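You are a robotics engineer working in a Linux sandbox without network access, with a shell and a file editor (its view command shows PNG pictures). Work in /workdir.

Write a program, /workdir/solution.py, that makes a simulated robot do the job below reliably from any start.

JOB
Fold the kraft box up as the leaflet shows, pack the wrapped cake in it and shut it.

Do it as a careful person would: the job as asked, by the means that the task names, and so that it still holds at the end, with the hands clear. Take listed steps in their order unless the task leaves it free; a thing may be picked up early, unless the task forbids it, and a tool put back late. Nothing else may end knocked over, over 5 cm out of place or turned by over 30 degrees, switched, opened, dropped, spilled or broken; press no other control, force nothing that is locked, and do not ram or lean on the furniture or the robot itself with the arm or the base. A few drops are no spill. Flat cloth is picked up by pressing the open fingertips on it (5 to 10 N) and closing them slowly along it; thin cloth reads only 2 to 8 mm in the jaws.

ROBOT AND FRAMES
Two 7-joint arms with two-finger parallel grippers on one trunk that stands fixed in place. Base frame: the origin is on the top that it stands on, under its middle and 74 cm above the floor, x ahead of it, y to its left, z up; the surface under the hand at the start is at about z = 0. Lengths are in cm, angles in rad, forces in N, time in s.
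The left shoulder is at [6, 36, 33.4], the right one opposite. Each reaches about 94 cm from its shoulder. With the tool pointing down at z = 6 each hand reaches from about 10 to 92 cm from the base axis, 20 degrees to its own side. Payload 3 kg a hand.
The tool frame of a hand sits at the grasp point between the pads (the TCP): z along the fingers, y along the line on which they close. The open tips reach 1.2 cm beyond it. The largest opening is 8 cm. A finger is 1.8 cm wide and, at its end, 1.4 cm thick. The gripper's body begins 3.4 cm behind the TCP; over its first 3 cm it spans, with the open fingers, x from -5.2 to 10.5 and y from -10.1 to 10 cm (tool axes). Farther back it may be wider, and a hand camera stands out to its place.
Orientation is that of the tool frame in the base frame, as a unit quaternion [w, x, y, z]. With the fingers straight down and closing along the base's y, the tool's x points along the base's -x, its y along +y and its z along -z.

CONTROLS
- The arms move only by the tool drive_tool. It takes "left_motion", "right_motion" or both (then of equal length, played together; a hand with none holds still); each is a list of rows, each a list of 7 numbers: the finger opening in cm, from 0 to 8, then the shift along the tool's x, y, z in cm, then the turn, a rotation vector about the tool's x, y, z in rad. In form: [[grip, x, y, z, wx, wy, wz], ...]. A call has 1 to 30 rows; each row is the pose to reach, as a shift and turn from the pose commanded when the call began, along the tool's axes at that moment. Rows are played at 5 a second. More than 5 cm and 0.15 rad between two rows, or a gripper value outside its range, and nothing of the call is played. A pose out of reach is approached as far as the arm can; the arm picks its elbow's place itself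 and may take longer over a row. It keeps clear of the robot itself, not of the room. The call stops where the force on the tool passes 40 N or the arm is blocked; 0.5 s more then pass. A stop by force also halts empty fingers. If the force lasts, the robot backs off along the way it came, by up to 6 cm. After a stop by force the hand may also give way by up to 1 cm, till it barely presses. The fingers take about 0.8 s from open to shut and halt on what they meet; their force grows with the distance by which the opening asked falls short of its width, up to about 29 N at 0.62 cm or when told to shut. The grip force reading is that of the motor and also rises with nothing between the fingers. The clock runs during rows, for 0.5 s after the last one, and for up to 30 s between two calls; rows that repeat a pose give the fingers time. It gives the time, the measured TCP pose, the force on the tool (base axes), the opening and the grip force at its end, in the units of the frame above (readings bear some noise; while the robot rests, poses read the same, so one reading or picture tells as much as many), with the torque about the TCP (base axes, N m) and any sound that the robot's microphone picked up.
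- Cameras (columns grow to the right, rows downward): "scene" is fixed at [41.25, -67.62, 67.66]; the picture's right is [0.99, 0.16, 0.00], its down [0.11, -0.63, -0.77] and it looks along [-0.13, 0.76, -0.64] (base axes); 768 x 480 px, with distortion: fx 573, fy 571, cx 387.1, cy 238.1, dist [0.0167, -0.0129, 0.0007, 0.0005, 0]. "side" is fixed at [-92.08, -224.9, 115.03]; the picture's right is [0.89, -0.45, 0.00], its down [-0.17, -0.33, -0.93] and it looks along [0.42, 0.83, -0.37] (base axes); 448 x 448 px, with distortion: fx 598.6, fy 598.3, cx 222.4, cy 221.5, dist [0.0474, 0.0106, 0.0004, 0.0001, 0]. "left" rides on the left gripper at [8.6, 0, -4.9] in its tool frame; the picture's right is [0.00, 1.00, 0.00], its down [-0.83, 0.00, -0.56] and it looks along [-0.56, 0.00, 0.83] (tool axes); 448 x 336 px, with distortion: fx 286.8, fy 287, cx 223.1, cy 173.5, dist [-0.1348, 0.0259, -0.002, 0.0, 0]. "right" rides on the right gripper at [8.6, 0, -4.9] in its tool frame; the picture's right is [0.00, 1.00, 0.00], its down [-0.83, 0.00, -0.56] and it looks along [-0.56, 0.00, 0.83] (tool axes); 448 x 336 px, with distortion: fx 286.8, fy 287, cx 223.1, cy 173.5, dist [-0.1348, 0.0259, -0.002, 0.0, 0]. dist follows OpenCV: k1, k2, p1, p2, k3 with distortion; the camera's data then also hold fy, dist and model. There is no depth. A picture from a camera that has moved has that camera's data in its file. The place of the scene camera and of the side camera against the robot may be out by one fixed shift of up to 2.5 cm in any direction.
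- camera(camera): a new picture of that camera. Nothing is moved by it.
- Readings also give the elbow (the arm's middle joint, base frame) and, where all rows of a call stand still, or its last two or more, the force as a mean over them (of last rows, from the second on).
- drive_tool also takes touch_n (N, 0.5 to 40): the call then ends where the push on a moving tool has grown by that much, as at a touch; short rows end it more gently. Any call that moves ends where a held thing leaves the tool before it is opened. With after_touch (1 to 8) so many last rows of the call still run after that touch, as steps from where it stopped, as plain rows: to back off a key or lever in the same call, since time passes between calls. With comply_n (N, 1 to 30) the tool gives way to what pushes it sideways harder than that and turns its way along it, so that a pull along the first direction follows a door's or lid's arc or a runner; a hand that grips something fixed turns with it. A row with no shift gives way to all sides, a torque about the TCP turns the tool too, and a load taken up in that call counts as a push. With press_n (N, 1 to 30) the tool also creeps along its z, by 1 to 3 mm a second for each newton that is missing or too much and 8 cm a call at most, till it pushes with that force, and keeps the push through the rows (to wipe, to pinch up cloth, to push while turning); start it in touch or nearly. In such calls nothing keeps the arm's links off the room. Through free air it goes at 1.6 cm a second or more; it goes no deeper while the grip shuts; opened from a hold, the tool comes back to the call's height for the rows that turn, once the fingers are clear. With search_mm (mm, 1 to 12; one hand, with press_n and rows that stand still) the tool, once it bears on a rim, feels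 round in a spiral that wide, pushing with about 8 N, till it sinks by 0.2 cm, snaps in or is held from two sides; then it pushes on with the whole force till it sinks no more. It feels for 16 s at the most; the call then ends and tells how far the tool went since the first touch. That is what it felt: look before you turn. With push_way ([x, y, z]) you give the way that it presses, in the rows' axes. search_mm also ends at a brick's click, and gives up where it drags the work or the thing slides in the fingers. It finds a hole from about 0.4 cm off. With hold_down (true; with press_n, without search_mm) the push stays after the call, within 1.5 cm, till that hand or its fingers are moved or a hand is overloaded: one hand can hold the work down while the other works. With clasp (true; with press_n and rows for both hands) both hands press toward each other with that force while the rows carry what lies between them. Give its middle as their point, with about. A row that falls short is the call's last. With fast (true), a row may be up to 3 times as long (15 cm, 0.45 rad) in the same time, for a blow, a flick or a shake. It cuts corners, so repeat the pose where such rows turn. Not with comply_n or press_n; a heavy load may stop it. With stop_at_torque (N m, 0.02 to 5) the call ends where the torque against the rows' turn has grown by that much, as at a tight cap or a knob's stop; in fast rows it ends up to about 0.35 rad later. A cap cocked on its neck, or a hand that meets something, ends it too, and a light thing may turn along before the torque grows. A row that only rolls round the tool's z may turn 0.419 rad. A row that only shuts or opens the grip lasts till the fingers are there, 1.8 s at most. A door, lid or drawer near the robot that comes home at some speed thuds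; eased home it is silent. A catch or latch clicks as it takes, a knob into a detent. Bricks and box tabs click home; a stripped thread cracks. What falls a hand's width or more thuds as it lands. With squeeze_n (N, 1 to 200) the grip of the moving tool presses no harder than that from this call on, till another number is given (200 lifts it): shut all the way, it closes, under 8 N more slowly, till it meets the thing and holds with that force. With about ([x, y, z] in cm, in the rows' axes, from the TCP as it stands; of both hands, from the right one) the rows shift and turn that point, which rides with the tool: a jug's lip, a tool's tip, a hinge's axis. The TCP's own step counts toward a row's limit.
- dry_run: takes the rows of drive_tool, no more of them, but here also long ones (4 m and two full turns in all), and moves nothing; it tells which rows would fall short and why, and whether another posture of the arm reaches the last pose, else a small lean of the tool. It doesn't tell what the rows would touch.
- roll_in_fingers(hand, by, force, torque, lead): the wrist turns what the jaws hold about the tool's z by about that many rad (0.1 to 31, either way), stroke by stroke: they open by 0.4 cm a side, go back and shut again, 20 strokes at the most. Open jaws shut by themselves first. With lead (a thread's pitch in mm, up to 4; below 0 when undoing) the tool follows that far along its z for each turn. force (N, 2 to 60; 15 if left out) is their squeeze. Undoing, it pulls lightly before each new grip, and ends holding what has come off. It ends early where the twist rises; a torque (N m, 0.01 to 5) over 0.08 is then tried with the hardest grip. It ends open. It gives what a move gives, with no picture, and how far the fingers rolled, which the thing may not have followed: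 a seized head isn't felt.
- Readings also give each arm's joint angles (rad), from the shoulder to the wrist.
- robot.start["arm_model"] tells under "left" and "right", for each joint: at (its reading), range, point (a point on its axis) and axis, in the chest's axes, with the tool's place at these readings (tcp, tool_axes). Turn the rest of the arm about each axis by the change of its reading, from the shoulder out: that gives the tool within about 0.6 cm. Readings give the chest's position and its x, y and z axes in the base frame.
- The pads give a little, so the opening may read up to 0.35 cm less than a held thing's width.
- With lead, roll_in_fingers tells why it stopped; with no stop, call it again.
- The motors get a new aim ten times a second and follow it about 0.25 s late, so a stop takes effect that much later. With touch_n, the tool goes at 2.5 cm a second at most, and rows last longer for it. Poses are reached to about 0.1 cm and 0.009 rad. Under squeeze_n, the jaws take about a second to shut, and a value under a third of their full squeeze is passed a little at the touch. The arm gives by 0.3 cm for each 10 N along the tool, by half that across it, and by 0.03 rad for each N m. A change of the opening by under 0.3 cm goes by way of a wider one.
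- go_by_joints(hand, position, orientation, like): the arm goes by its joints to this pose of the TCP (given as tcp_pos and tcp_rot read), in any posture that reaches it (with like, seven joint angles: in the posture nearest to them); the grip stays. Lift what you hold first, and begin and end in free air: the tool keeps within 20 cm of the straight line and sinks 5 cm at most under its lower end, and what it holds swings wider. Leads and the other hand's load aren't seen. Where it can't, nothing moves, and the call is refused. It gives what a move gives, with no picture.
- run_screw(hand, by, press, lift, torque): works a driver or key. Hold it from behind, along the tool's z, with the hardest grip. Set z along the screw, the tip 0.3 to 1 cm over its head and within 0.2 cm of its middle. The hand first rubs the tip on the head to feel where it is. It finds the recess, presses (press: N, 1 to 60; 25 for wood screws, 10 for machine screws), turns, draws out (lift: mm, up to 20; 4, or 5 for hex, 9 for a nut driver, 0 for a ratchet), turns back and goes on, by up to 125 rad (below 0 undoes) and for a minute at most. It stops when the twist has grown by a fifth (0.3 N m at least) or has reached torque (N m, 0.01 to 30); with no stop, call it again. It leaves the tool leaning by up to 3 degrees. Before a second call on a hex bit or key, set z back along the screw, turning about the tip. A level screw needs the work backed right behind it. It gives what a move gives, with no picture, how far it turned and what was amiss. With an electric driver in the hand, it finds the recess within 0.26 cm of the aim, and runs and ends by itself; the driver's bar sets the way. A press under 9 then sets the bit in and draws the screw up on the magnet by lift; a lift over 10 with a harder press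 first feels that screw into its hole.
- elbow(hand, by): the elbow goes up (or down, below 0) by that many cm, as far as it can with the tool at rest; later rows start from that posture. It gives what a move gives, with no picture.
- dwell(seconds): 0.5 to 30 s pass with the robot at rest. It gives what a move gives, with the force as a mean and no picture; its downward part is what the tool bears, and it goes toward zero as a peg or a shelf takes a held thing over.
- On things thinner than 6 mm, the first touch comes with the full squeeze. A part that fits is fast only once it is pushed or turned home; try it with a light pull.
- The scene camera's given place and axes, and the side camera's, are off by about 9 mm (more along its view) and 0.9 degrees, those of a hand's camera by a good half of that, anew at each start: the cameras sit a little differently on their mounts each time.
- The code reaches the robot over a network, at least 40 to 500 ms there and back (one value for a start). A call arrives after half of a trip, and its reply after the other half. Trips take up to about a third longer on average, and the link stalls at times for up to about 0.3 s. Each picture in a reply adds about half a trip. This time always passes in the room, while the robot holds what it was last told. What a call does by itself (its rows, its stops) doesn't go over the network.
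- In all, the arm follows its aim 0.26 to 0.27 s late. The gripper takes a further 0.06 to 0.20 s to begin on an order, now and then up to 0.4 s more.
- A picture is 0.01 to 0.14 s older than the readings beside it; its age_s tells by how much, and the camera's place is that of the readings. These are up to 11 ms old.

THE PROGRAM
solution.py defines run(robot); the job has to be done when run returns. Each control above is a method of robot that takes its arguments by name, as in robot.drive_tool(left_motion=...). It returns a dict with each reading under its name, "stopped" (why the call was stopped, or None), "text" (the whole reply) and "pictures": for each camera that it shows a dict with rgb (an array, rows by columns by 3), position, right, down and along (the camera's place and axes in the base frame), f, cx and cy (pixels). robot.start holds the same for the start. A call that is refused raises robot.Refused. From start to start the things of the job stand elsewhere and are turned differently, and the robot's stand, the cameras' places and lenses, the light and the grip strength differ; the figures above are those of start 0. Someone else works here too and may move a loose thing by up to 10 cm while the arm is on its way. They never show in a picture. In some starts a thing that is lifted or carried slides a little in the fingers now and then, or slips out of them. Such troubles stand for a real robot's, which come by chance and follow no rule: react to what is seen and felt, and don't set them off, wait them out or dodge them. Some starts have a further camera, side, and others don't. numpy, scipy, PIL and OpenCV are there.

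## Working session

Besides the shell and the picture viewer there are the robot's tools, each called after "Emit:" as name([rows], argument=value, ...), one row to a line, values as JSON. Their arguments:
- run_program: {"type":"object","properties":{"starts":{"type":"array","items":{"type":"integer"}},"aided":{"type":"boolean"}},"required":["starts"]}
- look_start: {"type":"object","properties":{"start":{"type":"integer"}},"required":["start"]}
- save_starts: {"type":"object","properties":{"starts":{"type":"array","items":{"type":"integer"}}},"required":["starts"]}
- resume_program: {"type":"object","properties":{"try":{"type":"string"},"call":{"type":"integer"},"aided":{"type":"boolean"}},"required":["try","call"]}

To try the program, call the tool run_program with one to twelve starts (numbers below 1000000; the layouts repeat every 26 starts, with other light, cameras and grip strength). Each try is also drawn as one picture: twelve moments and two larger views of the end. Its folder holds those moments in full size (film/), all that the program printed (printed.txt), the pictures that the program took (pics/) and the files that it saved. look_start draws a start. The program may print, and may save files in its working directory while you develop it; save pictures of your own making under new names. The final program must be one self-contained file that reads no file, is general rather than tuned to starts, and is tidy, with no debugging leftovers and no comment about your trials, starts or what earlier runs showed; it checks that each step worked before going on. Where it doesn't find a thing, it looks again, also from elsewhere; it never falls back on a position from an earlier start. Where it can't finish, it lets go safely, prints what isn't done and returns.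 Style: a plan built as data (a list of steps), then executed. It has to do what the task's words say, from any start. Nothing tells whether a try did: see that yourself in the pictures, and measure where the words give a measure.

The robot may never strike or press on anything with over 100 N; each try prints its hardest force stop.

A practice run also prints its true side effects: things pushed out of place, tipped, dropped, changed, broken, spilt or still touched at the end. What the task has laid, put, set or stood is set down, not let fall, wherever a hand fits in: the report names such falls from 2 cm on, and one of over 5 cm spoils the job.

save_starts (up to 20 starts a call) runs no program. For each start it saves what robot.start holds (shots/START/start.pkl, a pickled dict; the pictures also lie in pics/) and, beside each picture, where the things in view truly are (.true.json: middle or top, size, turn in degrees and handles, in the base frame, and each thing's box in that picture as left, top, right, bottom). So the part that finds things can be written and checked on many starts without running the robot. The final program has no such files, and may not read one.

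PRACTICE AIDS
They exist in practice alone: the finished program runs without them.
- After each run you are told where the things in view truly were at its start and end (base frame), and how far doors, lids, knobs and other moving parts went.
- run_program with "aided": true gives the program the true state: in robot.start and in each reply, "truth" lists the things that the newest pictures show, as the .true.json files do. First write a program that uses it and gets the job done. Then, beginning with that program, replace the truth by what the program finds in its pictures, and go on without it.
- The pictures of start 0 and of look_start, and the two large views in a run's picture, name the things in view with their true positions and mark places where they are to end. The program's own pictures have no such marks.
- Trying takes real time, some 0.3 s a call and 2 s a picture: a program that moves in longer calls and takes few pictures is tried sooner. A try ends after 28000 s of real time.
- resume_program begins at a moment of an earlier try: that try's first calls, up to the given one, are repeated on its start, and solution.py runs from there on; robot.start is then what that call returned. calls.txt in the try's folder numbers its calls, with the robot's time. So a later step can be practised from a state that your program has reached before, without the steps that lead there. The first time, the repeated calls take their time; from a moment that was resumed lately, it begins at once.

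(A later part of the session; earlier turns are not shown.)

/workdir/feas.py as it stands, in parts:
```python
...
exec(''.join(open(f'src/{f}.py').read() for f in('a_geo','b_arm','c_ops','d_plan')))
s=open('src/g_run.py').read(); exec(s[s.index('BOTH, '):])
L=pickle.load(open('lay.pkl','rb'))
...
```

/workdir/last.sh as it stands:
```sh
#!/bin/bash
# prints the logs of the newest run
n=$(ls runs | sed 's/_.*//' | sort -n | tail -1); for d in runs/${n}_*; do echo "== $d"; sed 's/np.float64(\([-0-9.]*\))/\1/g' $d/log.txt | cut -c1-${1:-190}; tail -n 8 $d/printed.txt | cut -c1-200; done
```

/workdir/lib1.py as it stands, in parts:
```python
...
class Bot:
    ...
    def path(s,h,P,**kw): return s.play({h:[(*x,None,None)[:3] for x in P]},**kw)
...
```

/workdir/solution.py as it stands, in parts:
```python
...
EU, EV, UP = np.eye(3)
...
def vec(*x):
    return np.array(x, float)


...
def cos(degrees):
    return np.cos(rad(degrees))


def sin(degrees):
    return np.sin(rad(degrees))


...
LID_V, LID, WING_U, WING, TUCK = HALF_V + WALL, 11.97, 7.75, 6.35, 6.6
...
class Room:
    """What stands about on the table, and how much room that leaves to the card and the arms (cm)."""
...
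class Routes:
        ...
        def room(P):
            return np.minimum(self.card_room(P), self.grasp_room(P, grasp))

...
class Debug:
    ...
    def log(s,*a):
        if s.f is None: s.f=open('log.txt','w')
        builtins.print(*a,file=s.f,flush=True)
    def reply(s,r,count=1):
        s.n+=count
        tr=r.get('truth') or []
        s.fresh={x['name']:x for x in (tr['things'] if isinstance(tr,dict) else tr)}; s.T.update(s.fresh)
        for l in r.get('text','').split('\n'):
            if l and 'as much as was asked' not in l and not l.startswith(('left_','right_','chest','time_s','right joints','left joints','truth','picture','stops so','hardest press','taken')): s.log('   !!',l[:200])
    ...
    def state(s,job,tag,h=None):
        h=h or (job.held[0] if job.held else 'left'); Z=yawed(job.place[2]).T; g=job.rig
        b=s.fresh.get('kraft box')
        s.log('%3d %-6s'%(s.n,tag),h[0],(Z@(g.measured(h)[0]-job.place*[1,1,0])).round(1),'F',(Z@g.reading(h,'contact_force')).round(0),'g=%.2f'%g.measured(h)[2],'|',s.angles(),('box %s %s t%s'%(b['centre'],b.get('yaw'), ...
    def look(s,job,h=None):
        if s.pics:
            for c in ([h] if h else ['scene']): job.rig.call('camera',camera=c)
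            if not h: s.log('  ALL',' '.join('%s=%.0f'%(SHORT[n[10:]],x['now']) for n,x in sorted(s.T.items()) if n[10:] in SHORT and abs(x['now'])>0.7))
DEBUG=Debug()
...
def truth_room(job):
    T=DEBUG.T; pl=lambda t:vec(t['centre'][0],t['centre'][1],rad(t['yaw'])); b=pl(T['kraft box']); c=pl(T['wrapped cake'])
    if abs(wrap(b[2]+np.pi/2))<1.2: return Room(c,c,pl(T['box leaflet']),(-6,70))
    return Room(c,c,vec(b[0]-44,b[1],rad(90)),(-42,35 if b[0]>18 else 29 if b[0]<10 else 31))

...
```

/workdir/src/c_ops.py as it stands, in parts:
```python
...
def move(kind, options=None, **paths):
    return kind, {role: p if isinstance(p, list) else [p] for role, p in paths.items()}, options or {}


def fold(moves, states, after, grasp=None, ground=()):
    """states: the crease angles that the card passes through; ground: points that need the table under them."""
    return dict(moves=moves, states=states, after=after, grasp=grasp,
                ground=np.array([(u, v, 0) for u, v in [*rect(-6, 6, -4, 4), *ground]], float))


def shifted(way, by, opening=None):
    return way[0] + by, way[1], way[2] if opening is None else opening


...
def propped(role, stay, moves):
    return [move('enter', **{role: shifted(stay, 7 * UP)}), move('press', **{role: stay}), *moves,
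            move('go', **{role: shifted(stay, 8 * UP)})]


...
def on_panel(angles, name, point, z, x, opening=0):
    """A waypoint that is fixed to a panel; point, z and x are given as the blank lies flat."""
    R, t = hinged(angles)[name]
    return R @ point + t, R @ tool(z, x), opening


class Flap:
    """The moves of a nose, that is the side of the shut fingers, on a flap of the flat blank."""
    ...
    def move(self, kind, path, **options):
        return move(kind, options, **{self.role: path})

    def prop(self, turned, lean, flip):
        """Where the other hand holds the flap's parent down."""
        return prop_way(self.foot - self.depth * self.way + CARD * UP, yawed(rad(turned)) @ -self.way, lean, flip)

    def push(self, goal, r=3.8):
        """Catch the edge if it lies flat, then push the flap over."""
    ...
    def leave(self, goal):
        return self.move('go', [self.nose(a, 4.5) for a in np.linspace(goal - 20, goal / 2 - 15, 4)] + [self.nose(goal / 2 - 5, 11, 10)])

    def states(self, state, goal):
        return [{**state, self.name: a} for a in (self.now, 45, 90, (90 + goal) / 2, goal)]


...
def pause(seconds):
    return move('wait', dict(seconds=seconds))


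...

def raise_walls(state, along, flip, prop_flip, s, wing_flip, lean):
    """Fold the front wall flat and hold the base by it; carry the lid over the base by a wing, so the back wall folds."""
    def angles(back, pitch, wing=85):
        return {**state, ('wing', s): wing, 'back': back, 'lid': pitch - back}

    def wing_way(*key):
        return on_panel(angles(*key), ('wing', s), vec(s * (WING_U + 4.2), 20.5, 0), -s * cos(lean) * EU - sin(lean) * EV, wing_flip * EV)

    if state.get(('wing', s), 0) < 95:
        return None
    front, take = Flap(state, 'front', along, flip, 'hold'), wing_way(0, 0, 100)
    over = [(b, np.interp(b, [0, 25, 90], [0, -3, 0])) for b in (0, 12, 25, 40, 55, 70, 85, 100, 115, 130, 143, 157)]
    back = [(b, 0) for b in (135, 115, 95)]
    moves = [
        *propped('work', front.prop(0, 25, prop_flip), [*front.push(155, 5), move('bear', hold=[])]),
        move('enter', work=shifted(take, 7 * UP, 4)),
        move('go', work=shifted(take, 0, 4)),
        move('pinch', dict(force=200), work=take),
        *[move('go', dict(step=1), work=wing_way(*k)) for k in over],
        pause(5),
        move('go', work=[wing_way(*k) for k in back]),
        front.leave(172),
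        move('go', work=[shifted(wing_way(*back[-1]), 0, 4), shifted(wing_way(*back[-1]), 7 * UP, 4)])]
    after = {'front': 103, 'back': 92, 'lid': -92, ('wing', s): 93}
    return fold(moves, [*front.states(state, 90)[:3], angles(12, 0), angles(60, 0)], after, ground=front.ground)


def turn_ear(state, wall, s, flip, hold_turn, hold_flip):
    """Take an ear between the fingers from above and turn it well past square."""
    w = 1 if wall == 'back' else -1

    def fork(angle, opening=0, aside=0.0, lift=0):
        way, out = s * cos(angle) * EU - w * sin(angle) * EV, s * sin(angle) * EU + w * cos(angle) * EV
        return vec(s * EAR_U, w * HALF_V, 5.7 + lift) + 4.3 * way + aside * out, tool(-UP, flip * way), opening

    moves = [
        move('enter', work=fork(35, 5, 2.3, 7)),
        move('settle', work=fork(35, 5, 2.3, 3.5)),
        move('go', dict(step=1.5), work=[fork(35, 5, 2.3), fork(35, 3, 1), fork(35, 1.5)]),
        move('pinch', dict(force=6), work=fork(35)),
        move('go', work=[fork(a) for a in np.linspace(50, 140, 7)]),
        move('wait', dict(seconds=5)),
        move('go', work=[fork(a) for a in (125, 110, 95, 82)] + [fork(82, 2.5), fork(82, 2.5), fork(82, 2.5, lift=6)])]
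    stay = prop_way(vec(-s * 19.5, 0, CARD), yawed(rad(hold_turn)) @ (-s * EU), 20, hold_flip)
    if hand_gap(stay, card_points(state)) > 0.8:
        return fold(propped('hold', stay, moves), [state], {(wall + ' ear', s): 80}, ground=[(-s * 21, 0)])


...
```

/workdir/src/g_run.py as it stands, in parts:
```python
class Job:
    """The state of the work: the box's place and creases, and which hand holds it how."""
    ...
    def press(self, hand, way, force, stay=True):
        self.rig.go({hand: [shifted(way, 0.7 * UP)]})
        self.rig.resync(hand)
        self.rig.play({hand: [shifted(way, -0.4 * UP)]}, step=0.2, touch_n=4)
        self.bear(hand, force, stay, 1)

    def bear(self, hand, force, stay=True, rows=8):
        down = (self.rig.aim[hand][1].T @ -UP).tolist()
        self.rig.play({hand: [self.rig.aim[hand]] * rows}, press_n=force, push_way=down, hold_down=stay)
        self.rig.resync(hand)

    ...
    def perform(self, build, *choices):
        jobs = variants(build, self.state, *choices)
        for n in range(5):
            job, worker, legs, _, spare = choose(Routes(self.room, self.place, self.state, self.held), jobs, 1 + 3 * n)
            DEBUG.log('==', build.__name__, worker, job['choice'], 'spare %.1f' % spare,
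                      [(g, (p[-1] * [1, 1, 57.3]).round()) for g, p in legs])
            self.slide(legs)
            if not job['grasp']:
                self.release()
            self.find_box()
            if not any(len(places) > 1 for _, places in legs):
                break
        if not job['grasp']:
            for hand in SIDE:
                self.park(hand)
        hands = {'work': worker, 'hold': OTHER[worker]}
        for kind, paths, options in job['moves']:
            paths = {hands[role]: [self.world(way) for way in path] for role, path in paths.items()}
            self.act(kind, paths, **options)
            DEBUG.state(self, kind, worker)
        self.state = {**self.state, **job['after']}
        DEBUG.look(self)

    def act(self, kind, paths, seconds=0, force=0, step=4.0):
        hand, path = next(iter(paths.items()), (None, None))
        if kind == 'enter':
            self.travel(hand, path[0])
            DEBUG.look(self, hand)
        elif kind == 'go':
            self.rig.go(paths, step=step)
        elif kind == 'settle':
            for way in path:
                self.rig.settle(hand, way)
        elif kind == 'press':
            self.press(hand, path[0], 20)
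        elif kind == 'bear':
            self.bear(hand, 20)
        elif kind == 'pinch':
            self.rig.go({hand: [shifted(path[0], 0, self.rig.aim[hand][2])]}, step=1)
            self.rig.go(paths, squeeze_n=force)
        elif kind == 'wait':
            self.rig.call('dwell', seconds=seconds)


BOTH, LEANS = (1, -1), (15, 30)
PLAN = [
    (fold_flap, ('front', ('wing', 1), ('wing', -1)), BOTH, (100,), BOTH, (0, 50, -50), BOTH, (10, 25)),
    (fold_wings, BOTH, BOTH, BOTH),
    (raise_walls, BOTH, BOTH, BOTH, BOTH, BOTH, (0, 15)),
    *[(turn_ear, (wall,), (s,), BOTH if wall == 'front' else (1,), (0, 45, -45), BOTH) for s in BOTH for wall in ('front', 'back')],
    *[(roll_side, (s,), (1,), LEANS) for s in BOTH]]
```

View /workdir/start0/pics/000_scene.png

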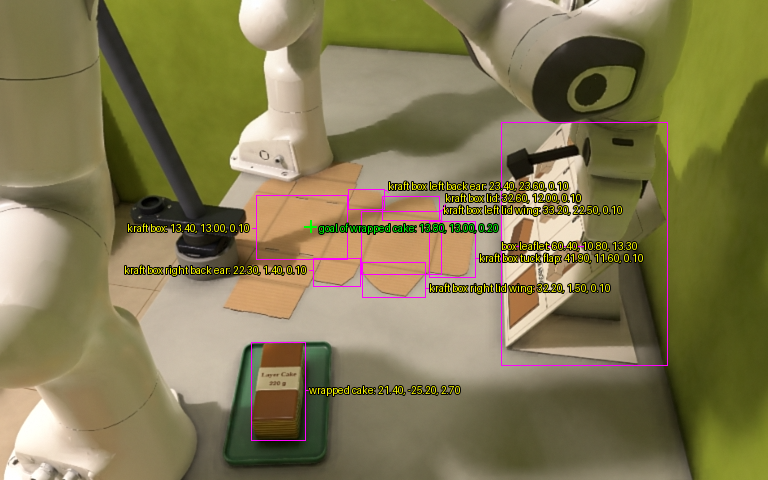

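```bash
cd /workdir; ls; ls runs | tail -20; ls runs/038_start13 runs/038_start13/pics | head -80; ./last.sh 170 | grep -v 'travel\|find_box\|enter\|settle' | tail -70
```

```text
e1.py
e2.py
e3.py
e4.py
e5.py
e6.py
feas.py
feas1.py
geo.py
kin.py
last.sh
lay.pkl
lay.py
lib0.py
lib1.py
mk.py
mk2.py
pics
pl.py
runs
shots
solution.py
src
start0
summ.py
t1.py
t2.py
t3.py
t_a.py
t_b.py
vis.py
023_start9
024_start9
025_start35
025_start61
025_start9
026_start9
027_start9
028_start35
028_start9
029_start9
030_start5
030_start9
031_start9
032_start9
033_start9
034_start8
035_start8
036_start8
037_start8
038_start13
runs/038_start13:
calls.txt
ck_132.pkl
ck_32.pkl
ck_74.pkl
film
film.png
log.txt
pics
printed.txt
solution.py

runs/038_start13/pics:
000_left.json
000_left.png
000_right.json
000_right.png
000_scene.json
000_scene.png
000_side.json
000_side.png
018_right.json
018_right.png
025_left.json
025_left.png
041_scene.json
041_scene.png
063_right.json
063_right.png
071_left.json
071_left.png
078_right.json
078_right.png
094_scene.json
094_scene.png
117_left.json
117_left.png
123_right.json
123_right.png
138_left.json
138_left.png
160_scene.json
160_scene.png
238_scene.json
238_scene.png
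 68 go     l [-5.2 20.5  2. ] F [-2. -2. 20.] g=0.00 | lw=172 rw=42 box [21.5, 16.0, 0.1] -88.0 t0 t=135 q3 0.24 0.03 gap 6.0
 69 go     l [-5.2 20.5  2. ] F [-2. -2. 19.] g=0.00 | lw=172 rw=16 box [21.5, 16.0, 0.1] -88.0 t0 t=136 q3 0.24 0.24 gap 12.6
 70 go     l [-5.3 20.5  2. ] F [-3. -2. 19.] g=0.00 | lw=172 rw=154 box [21.5, 16.1, 0.1] -88.0 t0 t=140 q3 0.24 0.41 gap 4.4
 71 wait   l [-5.3 20.6  2. ] F [-2. -3. 18.] g=0.00 | lw=172 rw=155 box [21.5, 16.1, 0.1] -88.0 t0 t=146 q3 0.24 0.41 gap 4.4
 72 go     l [-5.3 20.6  2. ] F [-3. -1. 20.] g=0.00 | lw=172 rw=91 box [21.5, 16.1, 0.1] -88.0 t0 t=147 q3 0.24 0.22 gap 6.5
 73 go     l [-10.6  20.4  11.2] F [-1.  1. -1.] g=0.00 | lw=104 rw=91 box [21.4, 16.0, 0.1] -88.0 t0 t=149 q3 0.07 0.22 gap 11.8
  ALL lw=104 rw=91
== raise_walls left (-1, 1, 1, -1, 1, 15) spare 0.9 [(('left', (('wing', 1), -1, 0, 1)), array([ 33.,  26., -48.]))]
 80 take1  l [ 7.5 20.4  4.7] F [-0. -0.  1.] g=0.18 | lw=104 rw=92 box [21.4, 16.1, 0.1] -88.0 t0 t=172 q3 0.02 -0.00 gap 40.6
 81 take2  l [ 7.7 20.5  4.7] F [-1.  0.  0.] g=0.18 | lw=104 rw=90 box [21.4, 16.0, 0.1] -88.0 t0 t=173 q3 -0.03 -0.00 gap 40.8
 85 take3  l [ 7.7 20.5  4.8] F [ 0. -1.  1.] g=0.17 | lw=104 rw=90 box [21.5, 16.0, 0.1] -88.0 t0 t=178 q3 -0.03 -0.00 gap 40.8
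 86 slid   l [ 8.  20.5  4.7] F [ 1. -0.  2.] g=0.17 | lw=104 rw=90 box [33.7, 25.9, 0.1] -48.0 t0 t=181 q3 -0.19 -0.00 gap 56.3
== raise_walls left (-1, 1, 1, -1, 1, 15) spare 0.9 []
 96 press  l [-3.5  4.9  1.7] F [-1. -4. 17.] g=2.96 | lw=104 rw=91 box [33.5, 26.0, 0.1] -48.0 t0 t=199 q3 0.05 -0.00 gap 55.7
104 go     l [-3.5  5.1  1.7] F [-1. -0. 20.] g=2.96 | lw=104 rw=91 box [33.7, 26.1, 0.1] -49.0 t0 t=209 q3 0.05 0.02 gap 10.0
105 go     l [-3.5  5.1  1.7] F [-1. -0. 20.] g=2.96 | lw=104 rw=91 box [33.7, 26.1, 0.1] -49.0 t0 t=211 q3 0.05 0.02 gap 7.8
106 go     l [-3.5  5.1  1.7] F [-1.  0. 19.] g=2.96 | lw=104 rw=91 box [33.7, 26.1, 0.1] -49.0 t0 t=212 q3 0.05 -0.12 gap 13.0
107 go     l [-3.5  5.1  1.7] F [-2.  0. 21.] g=2.96 | lw=104 rw=91 box [33.7, 26.1, 0.1] -49.0 t0 t=216 q3 0.05 -0.24 gap 1.9
108 bear   l [-3.5  5.1  1.7] F [-1.  1. 20.] g=2.96 | lw=104 rw=91 box [33.7, 26.1, 0.1] -49.0 t0 t=218 q3 0.05 -0.24 gap 1.8
109 go     l [-3.5  4.8  9.2] F [-0. -0.  0.] g=2.96 | lw=104 rw=91 box [33.7, 26.1, 0.1] -49.0 t0 t=219 q3 0.00 -0.24 gap 2.9
113 go     l [-7.  20.5  4.3] F [0. 0. 0.] g=4.00 | lw=104 rw=90 box [33.7, 26.1, 0.1] -49.0 t0 t=223 q3 0.00 -0.24 gap 12.6
115 pinch  l [-7.  20.5  4.3] F [ 0.  0. -1.] g=0.21 | lw=100 rw=90 box [33.7, 26.2, 0.1] -49.0 t0 t=225 q3 0.00 -0.24 gap 12.5
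116 go     l [-8.  20.5  4.3] F [1. 3. 3.] g=0.19 | lw=84 rw=90 box [33.7, 26.2, 0.1] -49.0 t0 t=226 q3 0.17 -0.24 gap 15.4
117 go     l [-8.1 20.4  5.6] F [ 1.  2. -3.] g=0.19 | B=10 lw=85 L=-9 rw=90 box [33.7, 26.2, 0.1] -49.0 t0 t=227 q3 0.16 -0.24 gap 15.8
118 go     l [-8.1 19.9  6.9] F [-0.  0. -3.] g=0.19 | B=16 lw=85 L=-12 rw=90 box [33.7, 26.2, 0.1] -49.0 t0 t=228 q3 0.16 -0.24 gap 16.3
119 go     l [-8.1 18.9  8.6] F [ 1. -0. -3.] g=0.20 | B=24 lw=86 L=-13 rw=90 box [33.7, 26.2, 0.1] -49.0 t0 t=229 q3 0.17 -0.24 gap 16.0
120 go     l [-8.1 17.7 10. ] F [-0.  5. -0.] g=0.21 | B=28 lw=86 L=-7 rw=90 box [33.7, 26.2, 0.1] -48.0 t0 t=230 q3 0.18 -0.24 gap 15.2
121 go     l [-8.2 16.1 11. ] F [1. 5. 1.] g=0.19 | B=30 lw=86 L=2 rw=90 box [33.7, 26.3, 0.1] -48.0 t0 t=231 q3 0.19 -0.24 gap 14.1
122 go     l [-8.2 14.4 11.9] F [-0. 10.  5.] g=0.21 | B=33 lw=87 L=10 rw=90 T=-14 box [33.7, 26.3, 0.1] -48.0 t0 t=232 q3 0.21 -0.24 gap 12.9
123 go     l [-8.1 12.5 11.9] F [-0. 10.  4.] g=0.23 | B=31 lw=88 L=26 rw=90 T=-51 box [33.7, 26.3, 0.1] -48.0 t0 t=233 q3 0.23 -0.24 gap 11.4
124 go     l [-8.  10.9 11.3] F [-2. 10.  6.] g=0.27 | B=28 lw=89 L=42 rw=90 T=-81 box [33.7, 26.3, 0.1] -48.0 t0 t=234 q3 0.24 -0.24 gap 9.8
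125 go     l [-8.   9.2 10.2] F [-0. 11.  5.] g=0.27 | B=20 lw=89 L=61 rw=90 T=-99 box [33.6, 26.3, 0.1] -48.0 t0 t=235 q3 0.26 -0.24 gap 8.2
126 go     l [-8.1  8.   9. ] F [ 0. 12.  4.] g=0.28 | B=12 lw=89 L=76 rw=90 T=-111 box [33.6, 26.3, 0.1] -48.0 t0 t=236 q3 0.27 -0.24 gap 7.0
127 go     l [-8.1  7.2  7.4] F [-0. 12.  2.] g=0.28 | B=2 lw=89 L=92 rw=90 T=-119 box [33.6, 26.3, 0.1] -48.0 t0 t=237 q3 0.27 -0.24 gap 5.6
128 wait   l [-8.1  7.2  7.4] F [-1. 11.  2.] g=0.28 | B=2 lw=89 L=92 rw=90 T=-119 box [33.6, 26.2, 0.1] -48.0 t0 t=243 q3 0.27 -0.24 gap 5.7
129 go     l [-8.2 12.3 11.4] F [-0. -3. -1.] g=0.23 | B=15 lw=88 L=44 rw=90 T=-70 box [33.7, 26.3, 0.1] -48.0 t0 t=244 q3 0.20 -0.24 gap 11.1
130 go     l [-8.1 12.5 11.5] F [0. 1. 0.] g=0.19 | B=12 F=1 lbe=1 lfe=1 lw=81 L=44 rw=90 T=-70 box [36.1, 25.4, 0.3] -41.0 t1 t=246 q3 0.20 -0.07 gap 10.8
131 go     l [-8.1 12.5 18.4] F [-0.  0. -0.] g=3.99 | B=8 F=1 lbe=1 lfe=1 lw=84 L=45 rw=90 T=-70 box [36.1, 25.4, 0.1] -41.0 t0 t=248 q3 0.18 -0.07 gap 11.5
  ALL B=8 F=1 lbe=1 lfe=1 lw=84 L=45 rw=90 T=-70
== turn_ear right ('front', 1, 1, 0, 1) spare 2.7 [(('right', ('front', 0, 0, 1)), array([ 34.,  26., -89.]))]
138 take1  r [ 0.  -4.8  5.2] F [ 0.  0. -0.] g=0.00 | B=8 F=1 lbe=1 lfe=1 rw=90 box [36.1, 25.4, 0.1] -41.0 t0 t=265 q3 -0.00 0.01 gap 12.3
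139 take2  r [-0.  -6.1  5.4] F [ 0. -1. -1.] g=0.00 | B=8 F=1 lbe=1 lfe=1 rw=90 box [36.1, 25.4, 0.1] -41.0 t0 t=267 q3 -0.00 -0.02 gap 15.4
143 take3  r [-0.1 -6.   5.2] F [-0. -1. -0.] g=0.00 | B=8 F=1 lbe=1 lfe=1 rw=90 box [36.1, 25.4, 0.1] -41.0 t0 t=270 q3 -0.00 -0.02 gap 15.4
144 slid   r [-0.  -6.2  5.2] F [ 0. -0. -0.] g=0.00 | B=8 F=1 lbe=1 lfe=1 lw=84 L=45 box [36.1, 25.4, 0.1] -41.0 t0 t=273 q3 -0.00 -0.17 gap 12.0
== turn_ear right ('front', 1, 1, 0, 1) spare 1.9 [(('right', ('front', 1, 30, 1)), array([ 36.,  25., -81.]))]
151 take1  r [ 5.4 -5.2  5.8] F [-0. -1.  0.] g=0.00 | B=8 F=1 lbe=1 lfe=1 L=45 rw=90 box [36.1, 25.4, 0.1] -41.0 t0 t=288 q3 -0.00 0.10 gap 27.6
152 take2  r [ 5.4 -6.1  6. ] F [ 1. -0.  0.] g=0.00 | B=8 F=1 lbe=1 lfe=1 L=45 rw=90 box [36.1, 25.4, 0.1] -41.0 t0 t=290 q3 -0.00 0.14 gap 28.5
156 take3  r [ 5.6 -6.2  6. ] F [-0. -0. -0.] g=0.00 | B=8 F=1 lbe=1 lfe=1 L=45 rw=90 box [36.1, 25.4, 0.1] -41.0 t0 t=293 q3 -0.00 0.14 gap 28.7
157 slid   r [ 5.6 -6.3  5.8] F [-1.  0.  1.] g=0.00 | B=8 F=1 lbe=1 lfe=1 rw=90 box [36.1, 25.4, 0.1] -41.0 t0 t=295 q3 -0.00 0.31 gap 24.8
== turn_ear right ('front', 1, 1, 0, 1) spare 1.9 [(('right', ('front', 1, 30, 1)), array([ 36.,  25., -81.]))]
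164 take1  r [ 5.3 -5.4  5.8] F [ 0. -1. -1.] g=0.00 | B=8 F=1 lbe=1 lfe=1 L=45 rw=90 box [36.1, 25.4, 0.1] -41.0 t0 t=310 q3 -0.00 0.10 gap 27.7
165 take2  r [ 5.5 -6.1  5.9] F [-0.  0.  0.] g=0.00 | B=8 F=1 lbe=1 lfe=1 L=45 rw=90 box [36.1, 25.4, 0.1] -41.0 t0 t=311 q3 -0.00 0.15 gap 28.6
167 take3  r [ 5.5 -6.1  5.9] F [ 0. -1. -0.] g=0.00 | B=8 F=1 lbe=1 lfe=1 L=45 rw=90 box [36.1, 25.4, 0.1] -41.0 t0 t=313 q3 -0.00 0.15 gap 28.6
168 slid   r [ 5.6 -6.1  5.9] F [-0.  0. -1.] g=0.00 | B=8 F=1 lbe=1 lfe=1 rw=90 box [36.1, 25.4, 0.1] -41.0 t0 t=315 q3 -0.00 0.31 gap 24.9
== turn_ear right ('front', 1, 1, 0, 1) spare 1.9 [(('right', ('front', 1, 30, 1)), array([ 36.,  25., -81.]))]
175 take1  r [ 5.6 -5.3  5.9] F [-1.  0.  0.] g=0.10 | B=8 F=1 lbe=1 lfe=1 L=45 rw=90 box [36.1, 25.4, 0.1] -41.0 t0 t=329 q3 -0.00 0.08 gap 27.7
176 take2  r [ 5.5 -6.1  6. ] F [0. 0. 0.] g=0.10 | B=8 F=1 lbe=1 lfe=1 L=45 rw=90 box [36.1, 25.4, 0.1] -41.0 t0 t=331 q3 -0.00 0.14 gap 28.6
180 take3  r [ 5.5 -6.1  5.9] F [-1. -0.  1.] g=0.10 | B=8 F=1 lbe=1 lfe=1 L=45 rw=90 box [36.1, 25.4, 0.1] -41.0 t0 t=335 q3 -0.00 0.14 gap 28.6
181 slid   r [ 5.4 -6.1  5.9] F [1. 0. 0.] g=0.10 | B=8 F=1 lbe=1 lfe=1 rw=90 box [36.1, 25.4, 0.1] -41.0 t0 t=337 q3 -0.00 0.29 gap 24.8
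== turn_ear right ('front', 1, 1, 0, 1) spare 1.9 [(('right', ('front', 1, 30, 1)), array([ 36.,  25., -81.]))]
188 take1  r [ 5.3 -5.2  5.9] F [ 1. -0.  0.] g=0.00 | B=8 F=1 lbe=1 lfe=1 L=45 rw=90 box [36.1, 25.4, 0.1] -41.0 t0 t=351 q3 -0.00 0.10 gap 27.5
189 take2  r [ 5.3 -6.1  5.9] F [ 1. -0. -0.] g=0.00 | B=8 F=1 lbe=1 lfe=1 L=45 rw=90 box [36.1, 25.4, 0.1] -41.0 t0 t=352 q3 -0.00 0.16 gap 28.5
191 take3  r [ 5.6 -6.1  5.9] F [ 0.  1. -0.] g=0.00 | B=8 F=1 lbe=1 lfe=1 L=45 rw=90 box [36.1, 25.4, 0.1] -41.0 t0 t=354 q3 -0.00 0.16 gap 28.7
192 slid   r [ 5.6 -6.   5.9] F [0. 0. 0.] g=0.00 | B=8 F=1 lbe=1 lfe=1 rw=90 box [36.1, 25.4, 0.1] -41.0 t0 t=356 q3 -0.00 0.33 gap 24.9
   jump refused 2 it found no way there; nothing moved
   jump refused 1 it found no way there; nothing moved
   jump refused 0 it found no way there; nothing moved
   !! left hand out of reach, approached as far as the arm can: row 1 (row 1: the arm would meet the robot's body; short by 1.7 cm and 0.035 rad)
FAILED a hand was stopped on its way
  ALL B=8 F=1 lbe=1 lfe=1 lw=84 L=45 rw=90 T=-70
```

```bash
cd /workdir
cat > mk2.py <<'E'
import sys,glob,base64
# mk2.py main.py [checkpoint.pkl [first step]]
s=''.join(open(f).read() for f in sorted(glob.glob('src/[a-x]_*.py')))+'\n'
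a=sys.argv[2:]
s+='CK=%r\n'%((base64.b64encode(open(a[0],'rb').read()).decode(),int(a[0].split('ck_')[1][:-4]),int(a[1])) if a else None,)
s+=open(sys.argv[1]).read()
open('solution.py','w').write(s); compile(s,'solution.py','exec')
E
cat > t_a.py <<'E'
import base64
Job.find_box=truth_find_box
def run(robot):
    DEBUG.reply(robot.start,0); job=Job(robot); first=0
    if CK:
        job.place,job.state,job.held,job.rig.aim,room=pickle.loads(base64.b64decode(CK[0])); DEBUG.n,first=CK[1:]
        job.room=Room.__new__(Room); job.room.__dict__.update(room)
        DEBUG.state(job,'resume')
    else: job.room=truth_room(job); job.find_box()
    try:
        for k,step in list(enumerate(PLAN))[first:]:
            job.perform(*step)
            pickle.dump((job.place,job.state,job.held,job.rig.aim,job.room.__dict__),open('ck_%d.pkl'%DEBUG.n,'wb'))
            DEBUG.log('CK',DEBUG.n,'next',k+1)
    except Failed as e: DEBUG.log('FAILED',e); DEBUG.look(job)
E
python3 - <<'E'
import re
s=open('src/c_ops.py').read()
a=s.index('def raise_walls'); b=s.index('def turn_ear')
s=s[:a]+'''def raise_walls(state, along, flip, prop_flip, tuck_flip):
    """Fold the front wall flat and hold the base by it; push the lid up to it by the tuck flap, so the back wall folds."""
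    def angles(back, pitch, heading):
        return {**state, 'back': back, 'lid': pitch - back, 'tuck': heading - pitch}

    def tuck_way(back, pitch, heading, stretch=0.0):
        way = on_panel(angles(back, pitch, heading), 'tuck', (LID_V + LID + 4.7) * EV, -EV, tuck_flip * EU)
        return shifted(way, stretch * vec(0, cos(pitch), sin(pitch)))

    front, take = Flap(state, 'front', along, flip, 'hold'), tuck_way(0, 0, 65)
    aside = tuck_way(0, 0, state['tuck'])[0] - take[0]
    lift = [(a, a, 65 + a / 2, 0.3) for a in (8, 16, 27, 38, 49, 60)]
    lower = [(a, a, 55 + a / 2, 0.2) for a in (45, 30, 15, 8)] + [(16, 0, 58), (28, -8, 58), (45, -14, 60)]
    over = [(b, np.interp(b, [60, 90, 150], [-14, -12, 2]), 65) for b in (60, 75, 90, 105, 120, 130, 140, 147, 153)]
    back = [(b, 0, 62) for b in (135, 115, 100, 88)]
    moves = [
        *propped('work', front.prop(0, 25, prop_flip), [*front.push(155, 5), move('bear', hold=[])]),
        move('enter', work=shifted(take, aside - 7 * take[1][:, 2], 5)),
        move('go', work=shifted(take, aside, 5)),
        move('pinch', dict(force=200), work=take),
        *[move('go', dict(step=2), work=tuck_way(*k)) for k in lift],
        pause(4),
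        move('go', work=[tuck_way(*k) for k in lower]),
        *[move('go', dict(step=1), work=tuck_way(*k)) for k in over],
        pause(5),
        move('go', work=[tuck_way(*k) for k in back]),
        move('go', work=[shifted(tuck_way(*back[-1]), 0, 4)] * 3 + [shifted(tuck_way(*back[-1]), -7 * take[1][:, 2], 4)]),
        front.leave(172)]
    after = {'front': 103, 'back': 88, 'lid': -90}
    return fold(moves, [*front.states(state, 90)[:3], angles(60, 60, 95), angles(45, -14, 60)], after, ground=front.ground)


'''+s[b:]
open('src/c_ops.py','w').write(s)
s=open('src/g_run.py').read()
s=s.replace("    (raise_walls, BOTH, BOTH, BOTH, BOTH, BOTH, (0, 15)),\n","    (fold_flap, ('tuck',), BOTH, (112,), BOTH, (0,), BOTH, (10, 25)),\n    (raise_walls, BOTH, BOTH, BOTH, BOTH),\n")
s=s.replace("self.press(hand, path[0], 20)","self.press(hand, path[0], 27)").replace("self.bear(hand, 20)","self.bear(hand, 27)")
s=s.replace("DEBUG.state(self, kind, worker)","DEBUG.state(self, kind, next(iter(paths), worker))")
open('src/g_run.py','w').write(s)
E
python3 feas.py 4 13 8 0
```

```text
== 13 [ 13.1 -14.9] -96.0
fold_flap  left  [ 11. -17. -96.] spare 1.4 (('wing', -1), 1, 100, 1, 50, 1, 25) [('r', (19, 270), 3)] 0+5s
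fold_wings left  [ 19.  13. -86.] spare 2.0 (-1, 1, 1) [('r', (1, 25, 1), 22)] 2+1s
fold_flap  left  [ 29.  17. -56.] spare 2.3 ('tuck', -1, 112, 1, 0, 1, 25) [('r', (-1, 0, 1), 11)] 1+2s
raise_walls left  [ 33.  25. -46.] spare 0.9 (-1, 1, 1, -1) [('l', (-1, 0, 1), 8)] 2+5s
== 8 [18.6 23.5] 94.0
fold_flap  right [21. 16. 94.] spare 2.5 ('front', -1, 100, 1, 50, -1, 25) [('l', (-9.5, 0), 7)] 0+2s
fold_wings left  [  19.    8. -166.] spare -0.4 (1, -1, 1) [('r', (0, 0, -1), 21)] 2+2s
fold_flap NONE 4288
raise_walls right [  29.  -20. -116.] spare -0.0 (1, 1, 1, 1) [('r', (-1, 30, 1), 32)] 1+5s
== 0 [13.4 13. ] -93.0
fold_flap  right [ 15.  19. -93.] spare 1.0 (('wing', 1), 1, 100, 1, 0, 1, 25) [('r', (19, 270), 6)] 0+4s
fold_wings left  [  15.   19. -143.] spare -0.4 (1, -1, 1) [('r', (1, 25, 1), 11)] 1+1s
fold_flap  left  [ 27.  29. -43.] spare 1.7 ('tuck', 1, 112, 1, 0, 1, 25) [('l', (1, 25, 1), 28)] 1+2s
raise_walls NONE 2113
```

```bash
cd /workdir; sed -n '70,78p' runs/038_start13/calls.txt | cut -c1-150; python3 mk2.py t_a.py runs/038_start13/ck_74.pkl 2
```

```text
70 140.1 s drive_tool
71 145.7 s dwell
72 147.4 s drive_tool
73 149.4 s drive_tool
74 149.5 s camera
75 158.5 s go_by_joints
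76 161.3 s go_by_joints
77 165.3 s go_by_joints
78 166.6 s drive_tool
```

Emit:
resume_program(try="038_start13", call=74, aided=true)

```text
start 13: the program ran to its end; ended at 494 s after 186 calls; force stops 0; side effects: none; picture: runs/039_start13/film.png
truly, at the start (base frame, cm): kraft box middle [13.1, -14.9, 0.1], turned -96.0 degrees; wrapped cake middle [20.2, -59.1, 2.7], turned -130.0 degrees; kraft box inside top [13.5, -14.9, 0.2], turned -96.0 degrees; box leaflet middle [57.1, -17.8, 13.3], turned -106.0 degrees; kraft box tuck flap middle [41.5, -17.7, 0.1], turned to -0.0 degrees (shut 90.0, open 0.0); kraft box left lid wing middle [33.4, -6.4, 0.1], turned to 0.0 degrees (shut 90.0, open 0.0); kraft box lid middle [32.3, -16.8, 0.1], turned to -0.0 degrees (shut 90.0, open 0.0); red t-shirt middle [9.0, -89.3, 1.1]; kraft box right lid wing middle [31.3, -27.2, 0.1], turned to 0.0 degrees (shut 90.0, open 0.0); kraft box left back ear middle [23.7, -4.8, 0.1], turned to 0.0 degrees (shut 90.0, open 0.0); kraft box back wall middle [22.7, -15.8, 0.1], turned to -0.0 degrees (shut 90.0, open 0.0); cake tray middle [20.2, -59.1, 0.6], turned -130.0 degrees; yellow t-shirt middle [30.0, -89.3, 1.1]; kraft box right back ear middle [21.4, -26.8, 0.1], turned to 0.0 degrees (shut 90.0, open 0.0)
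truly, at the end (base frame, cm): kraft box middle [37.4, 26.3, 0.1], turned -8.0 degrees; wrapped cake middle [20.2, -59.1, 2.7], turned -130.0 degrees; kraft box inside top [37.4, 26.7, 0.2], turned -8.0 degrees; kraft box left lid wing middle [32.7, 43.8, 5.9], turned to 103.1 degrees (shut 90.0, open 0.0); kraft box lid middle [39.6, 41.6, 3.6], turned to -82.8 degrees (shut 90.0, open 0.0); kraft box right lid wing middle [47.5, 41.7, 6.0], turned to 89.7 degrees (shut 90.0, open 0.0); kraft box tuck flap middle [40.8, 49.6, 2.8], turned to 59.8 degrees (shut 90.0, open 0.0); kraft box left back ear middle [27.6, 35.8, 3.0], turned to -1.1 degrees (shut 90.0, open 0.0); kraft box back wall middle [38.5, 34.3, 3.1], turned to 57.1 degrees (shut 90.0, open 0.0); box leaflet middle [57.1, -17.8, 13.3], turned -106.0 degrees; kraft box right back ear middle [49.5, 32.7, 3.0], turned to -1.1 degrees (shut 90.0, open 0.0); kraft box left outer wall middle [25.3, 28.1, 0.1], turned to 0.1 degrees (shut 90.0, open 0.0); kraft box left wall top middle [21.5, 28.6, 0.1], turned to -0.8 degrees (shut 90.0, open 0.0); kraft box front wall middle [36.6, 20.6, 3.6], turned to 95.4 degrees (shut 90.0, open 0.0); kraft box left front ear middle [25.8, 20.7, 3.7], turned to -32.6 degrees (shut 90.0, open 0.0); kraft box left inner wall middle [17.8, 29.2, 0.1], turned to 0.8 degrees (shut 90.0, open 0.0)
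truly, parts that move: kraft box tuck flap turns from 90 (shut) to 0 (open) degrees: -0 at the start, -0 to 110.5 on the way, 59.8 at the end; kraft box left lid wing turns from 90 (shut) to 0 (open) degrees: 0 at the start, 0 to 172 on the way, 103.1 at the end; kraft box lid turns from 90 (shut) to 0 (open) degrees: -0 at the start, -140 to 9.1 on the way, -82.8 at the end; kraft box right lid wing turns from 90 (shut) to 0 (open) degrees: 0 at the start, 0 to 155.5 on the way, 89.7 at the end; kraft box left back ear turns from 90 (shut) to 0 (open) degrees: 0 at the start, -1.2 to 0.3 on the way, -1.1 at the end; kraft box back wall turns from 90 (shut) to 0 (open) degrees: -0 at the start, -0.1 to 139.7 on the way, 57.1 at the end; kraft box right back ear turns from 90 (shut) to 0 (open) degrees: 0 at the start, -1.2 to 0.4 on the way, -1.1 at the end; kraft box left outer wall turns from 90 (shut) to 0 (open) degrees: -0 at the start, -0 to 0.3 on the way, 0.1 at the end
```

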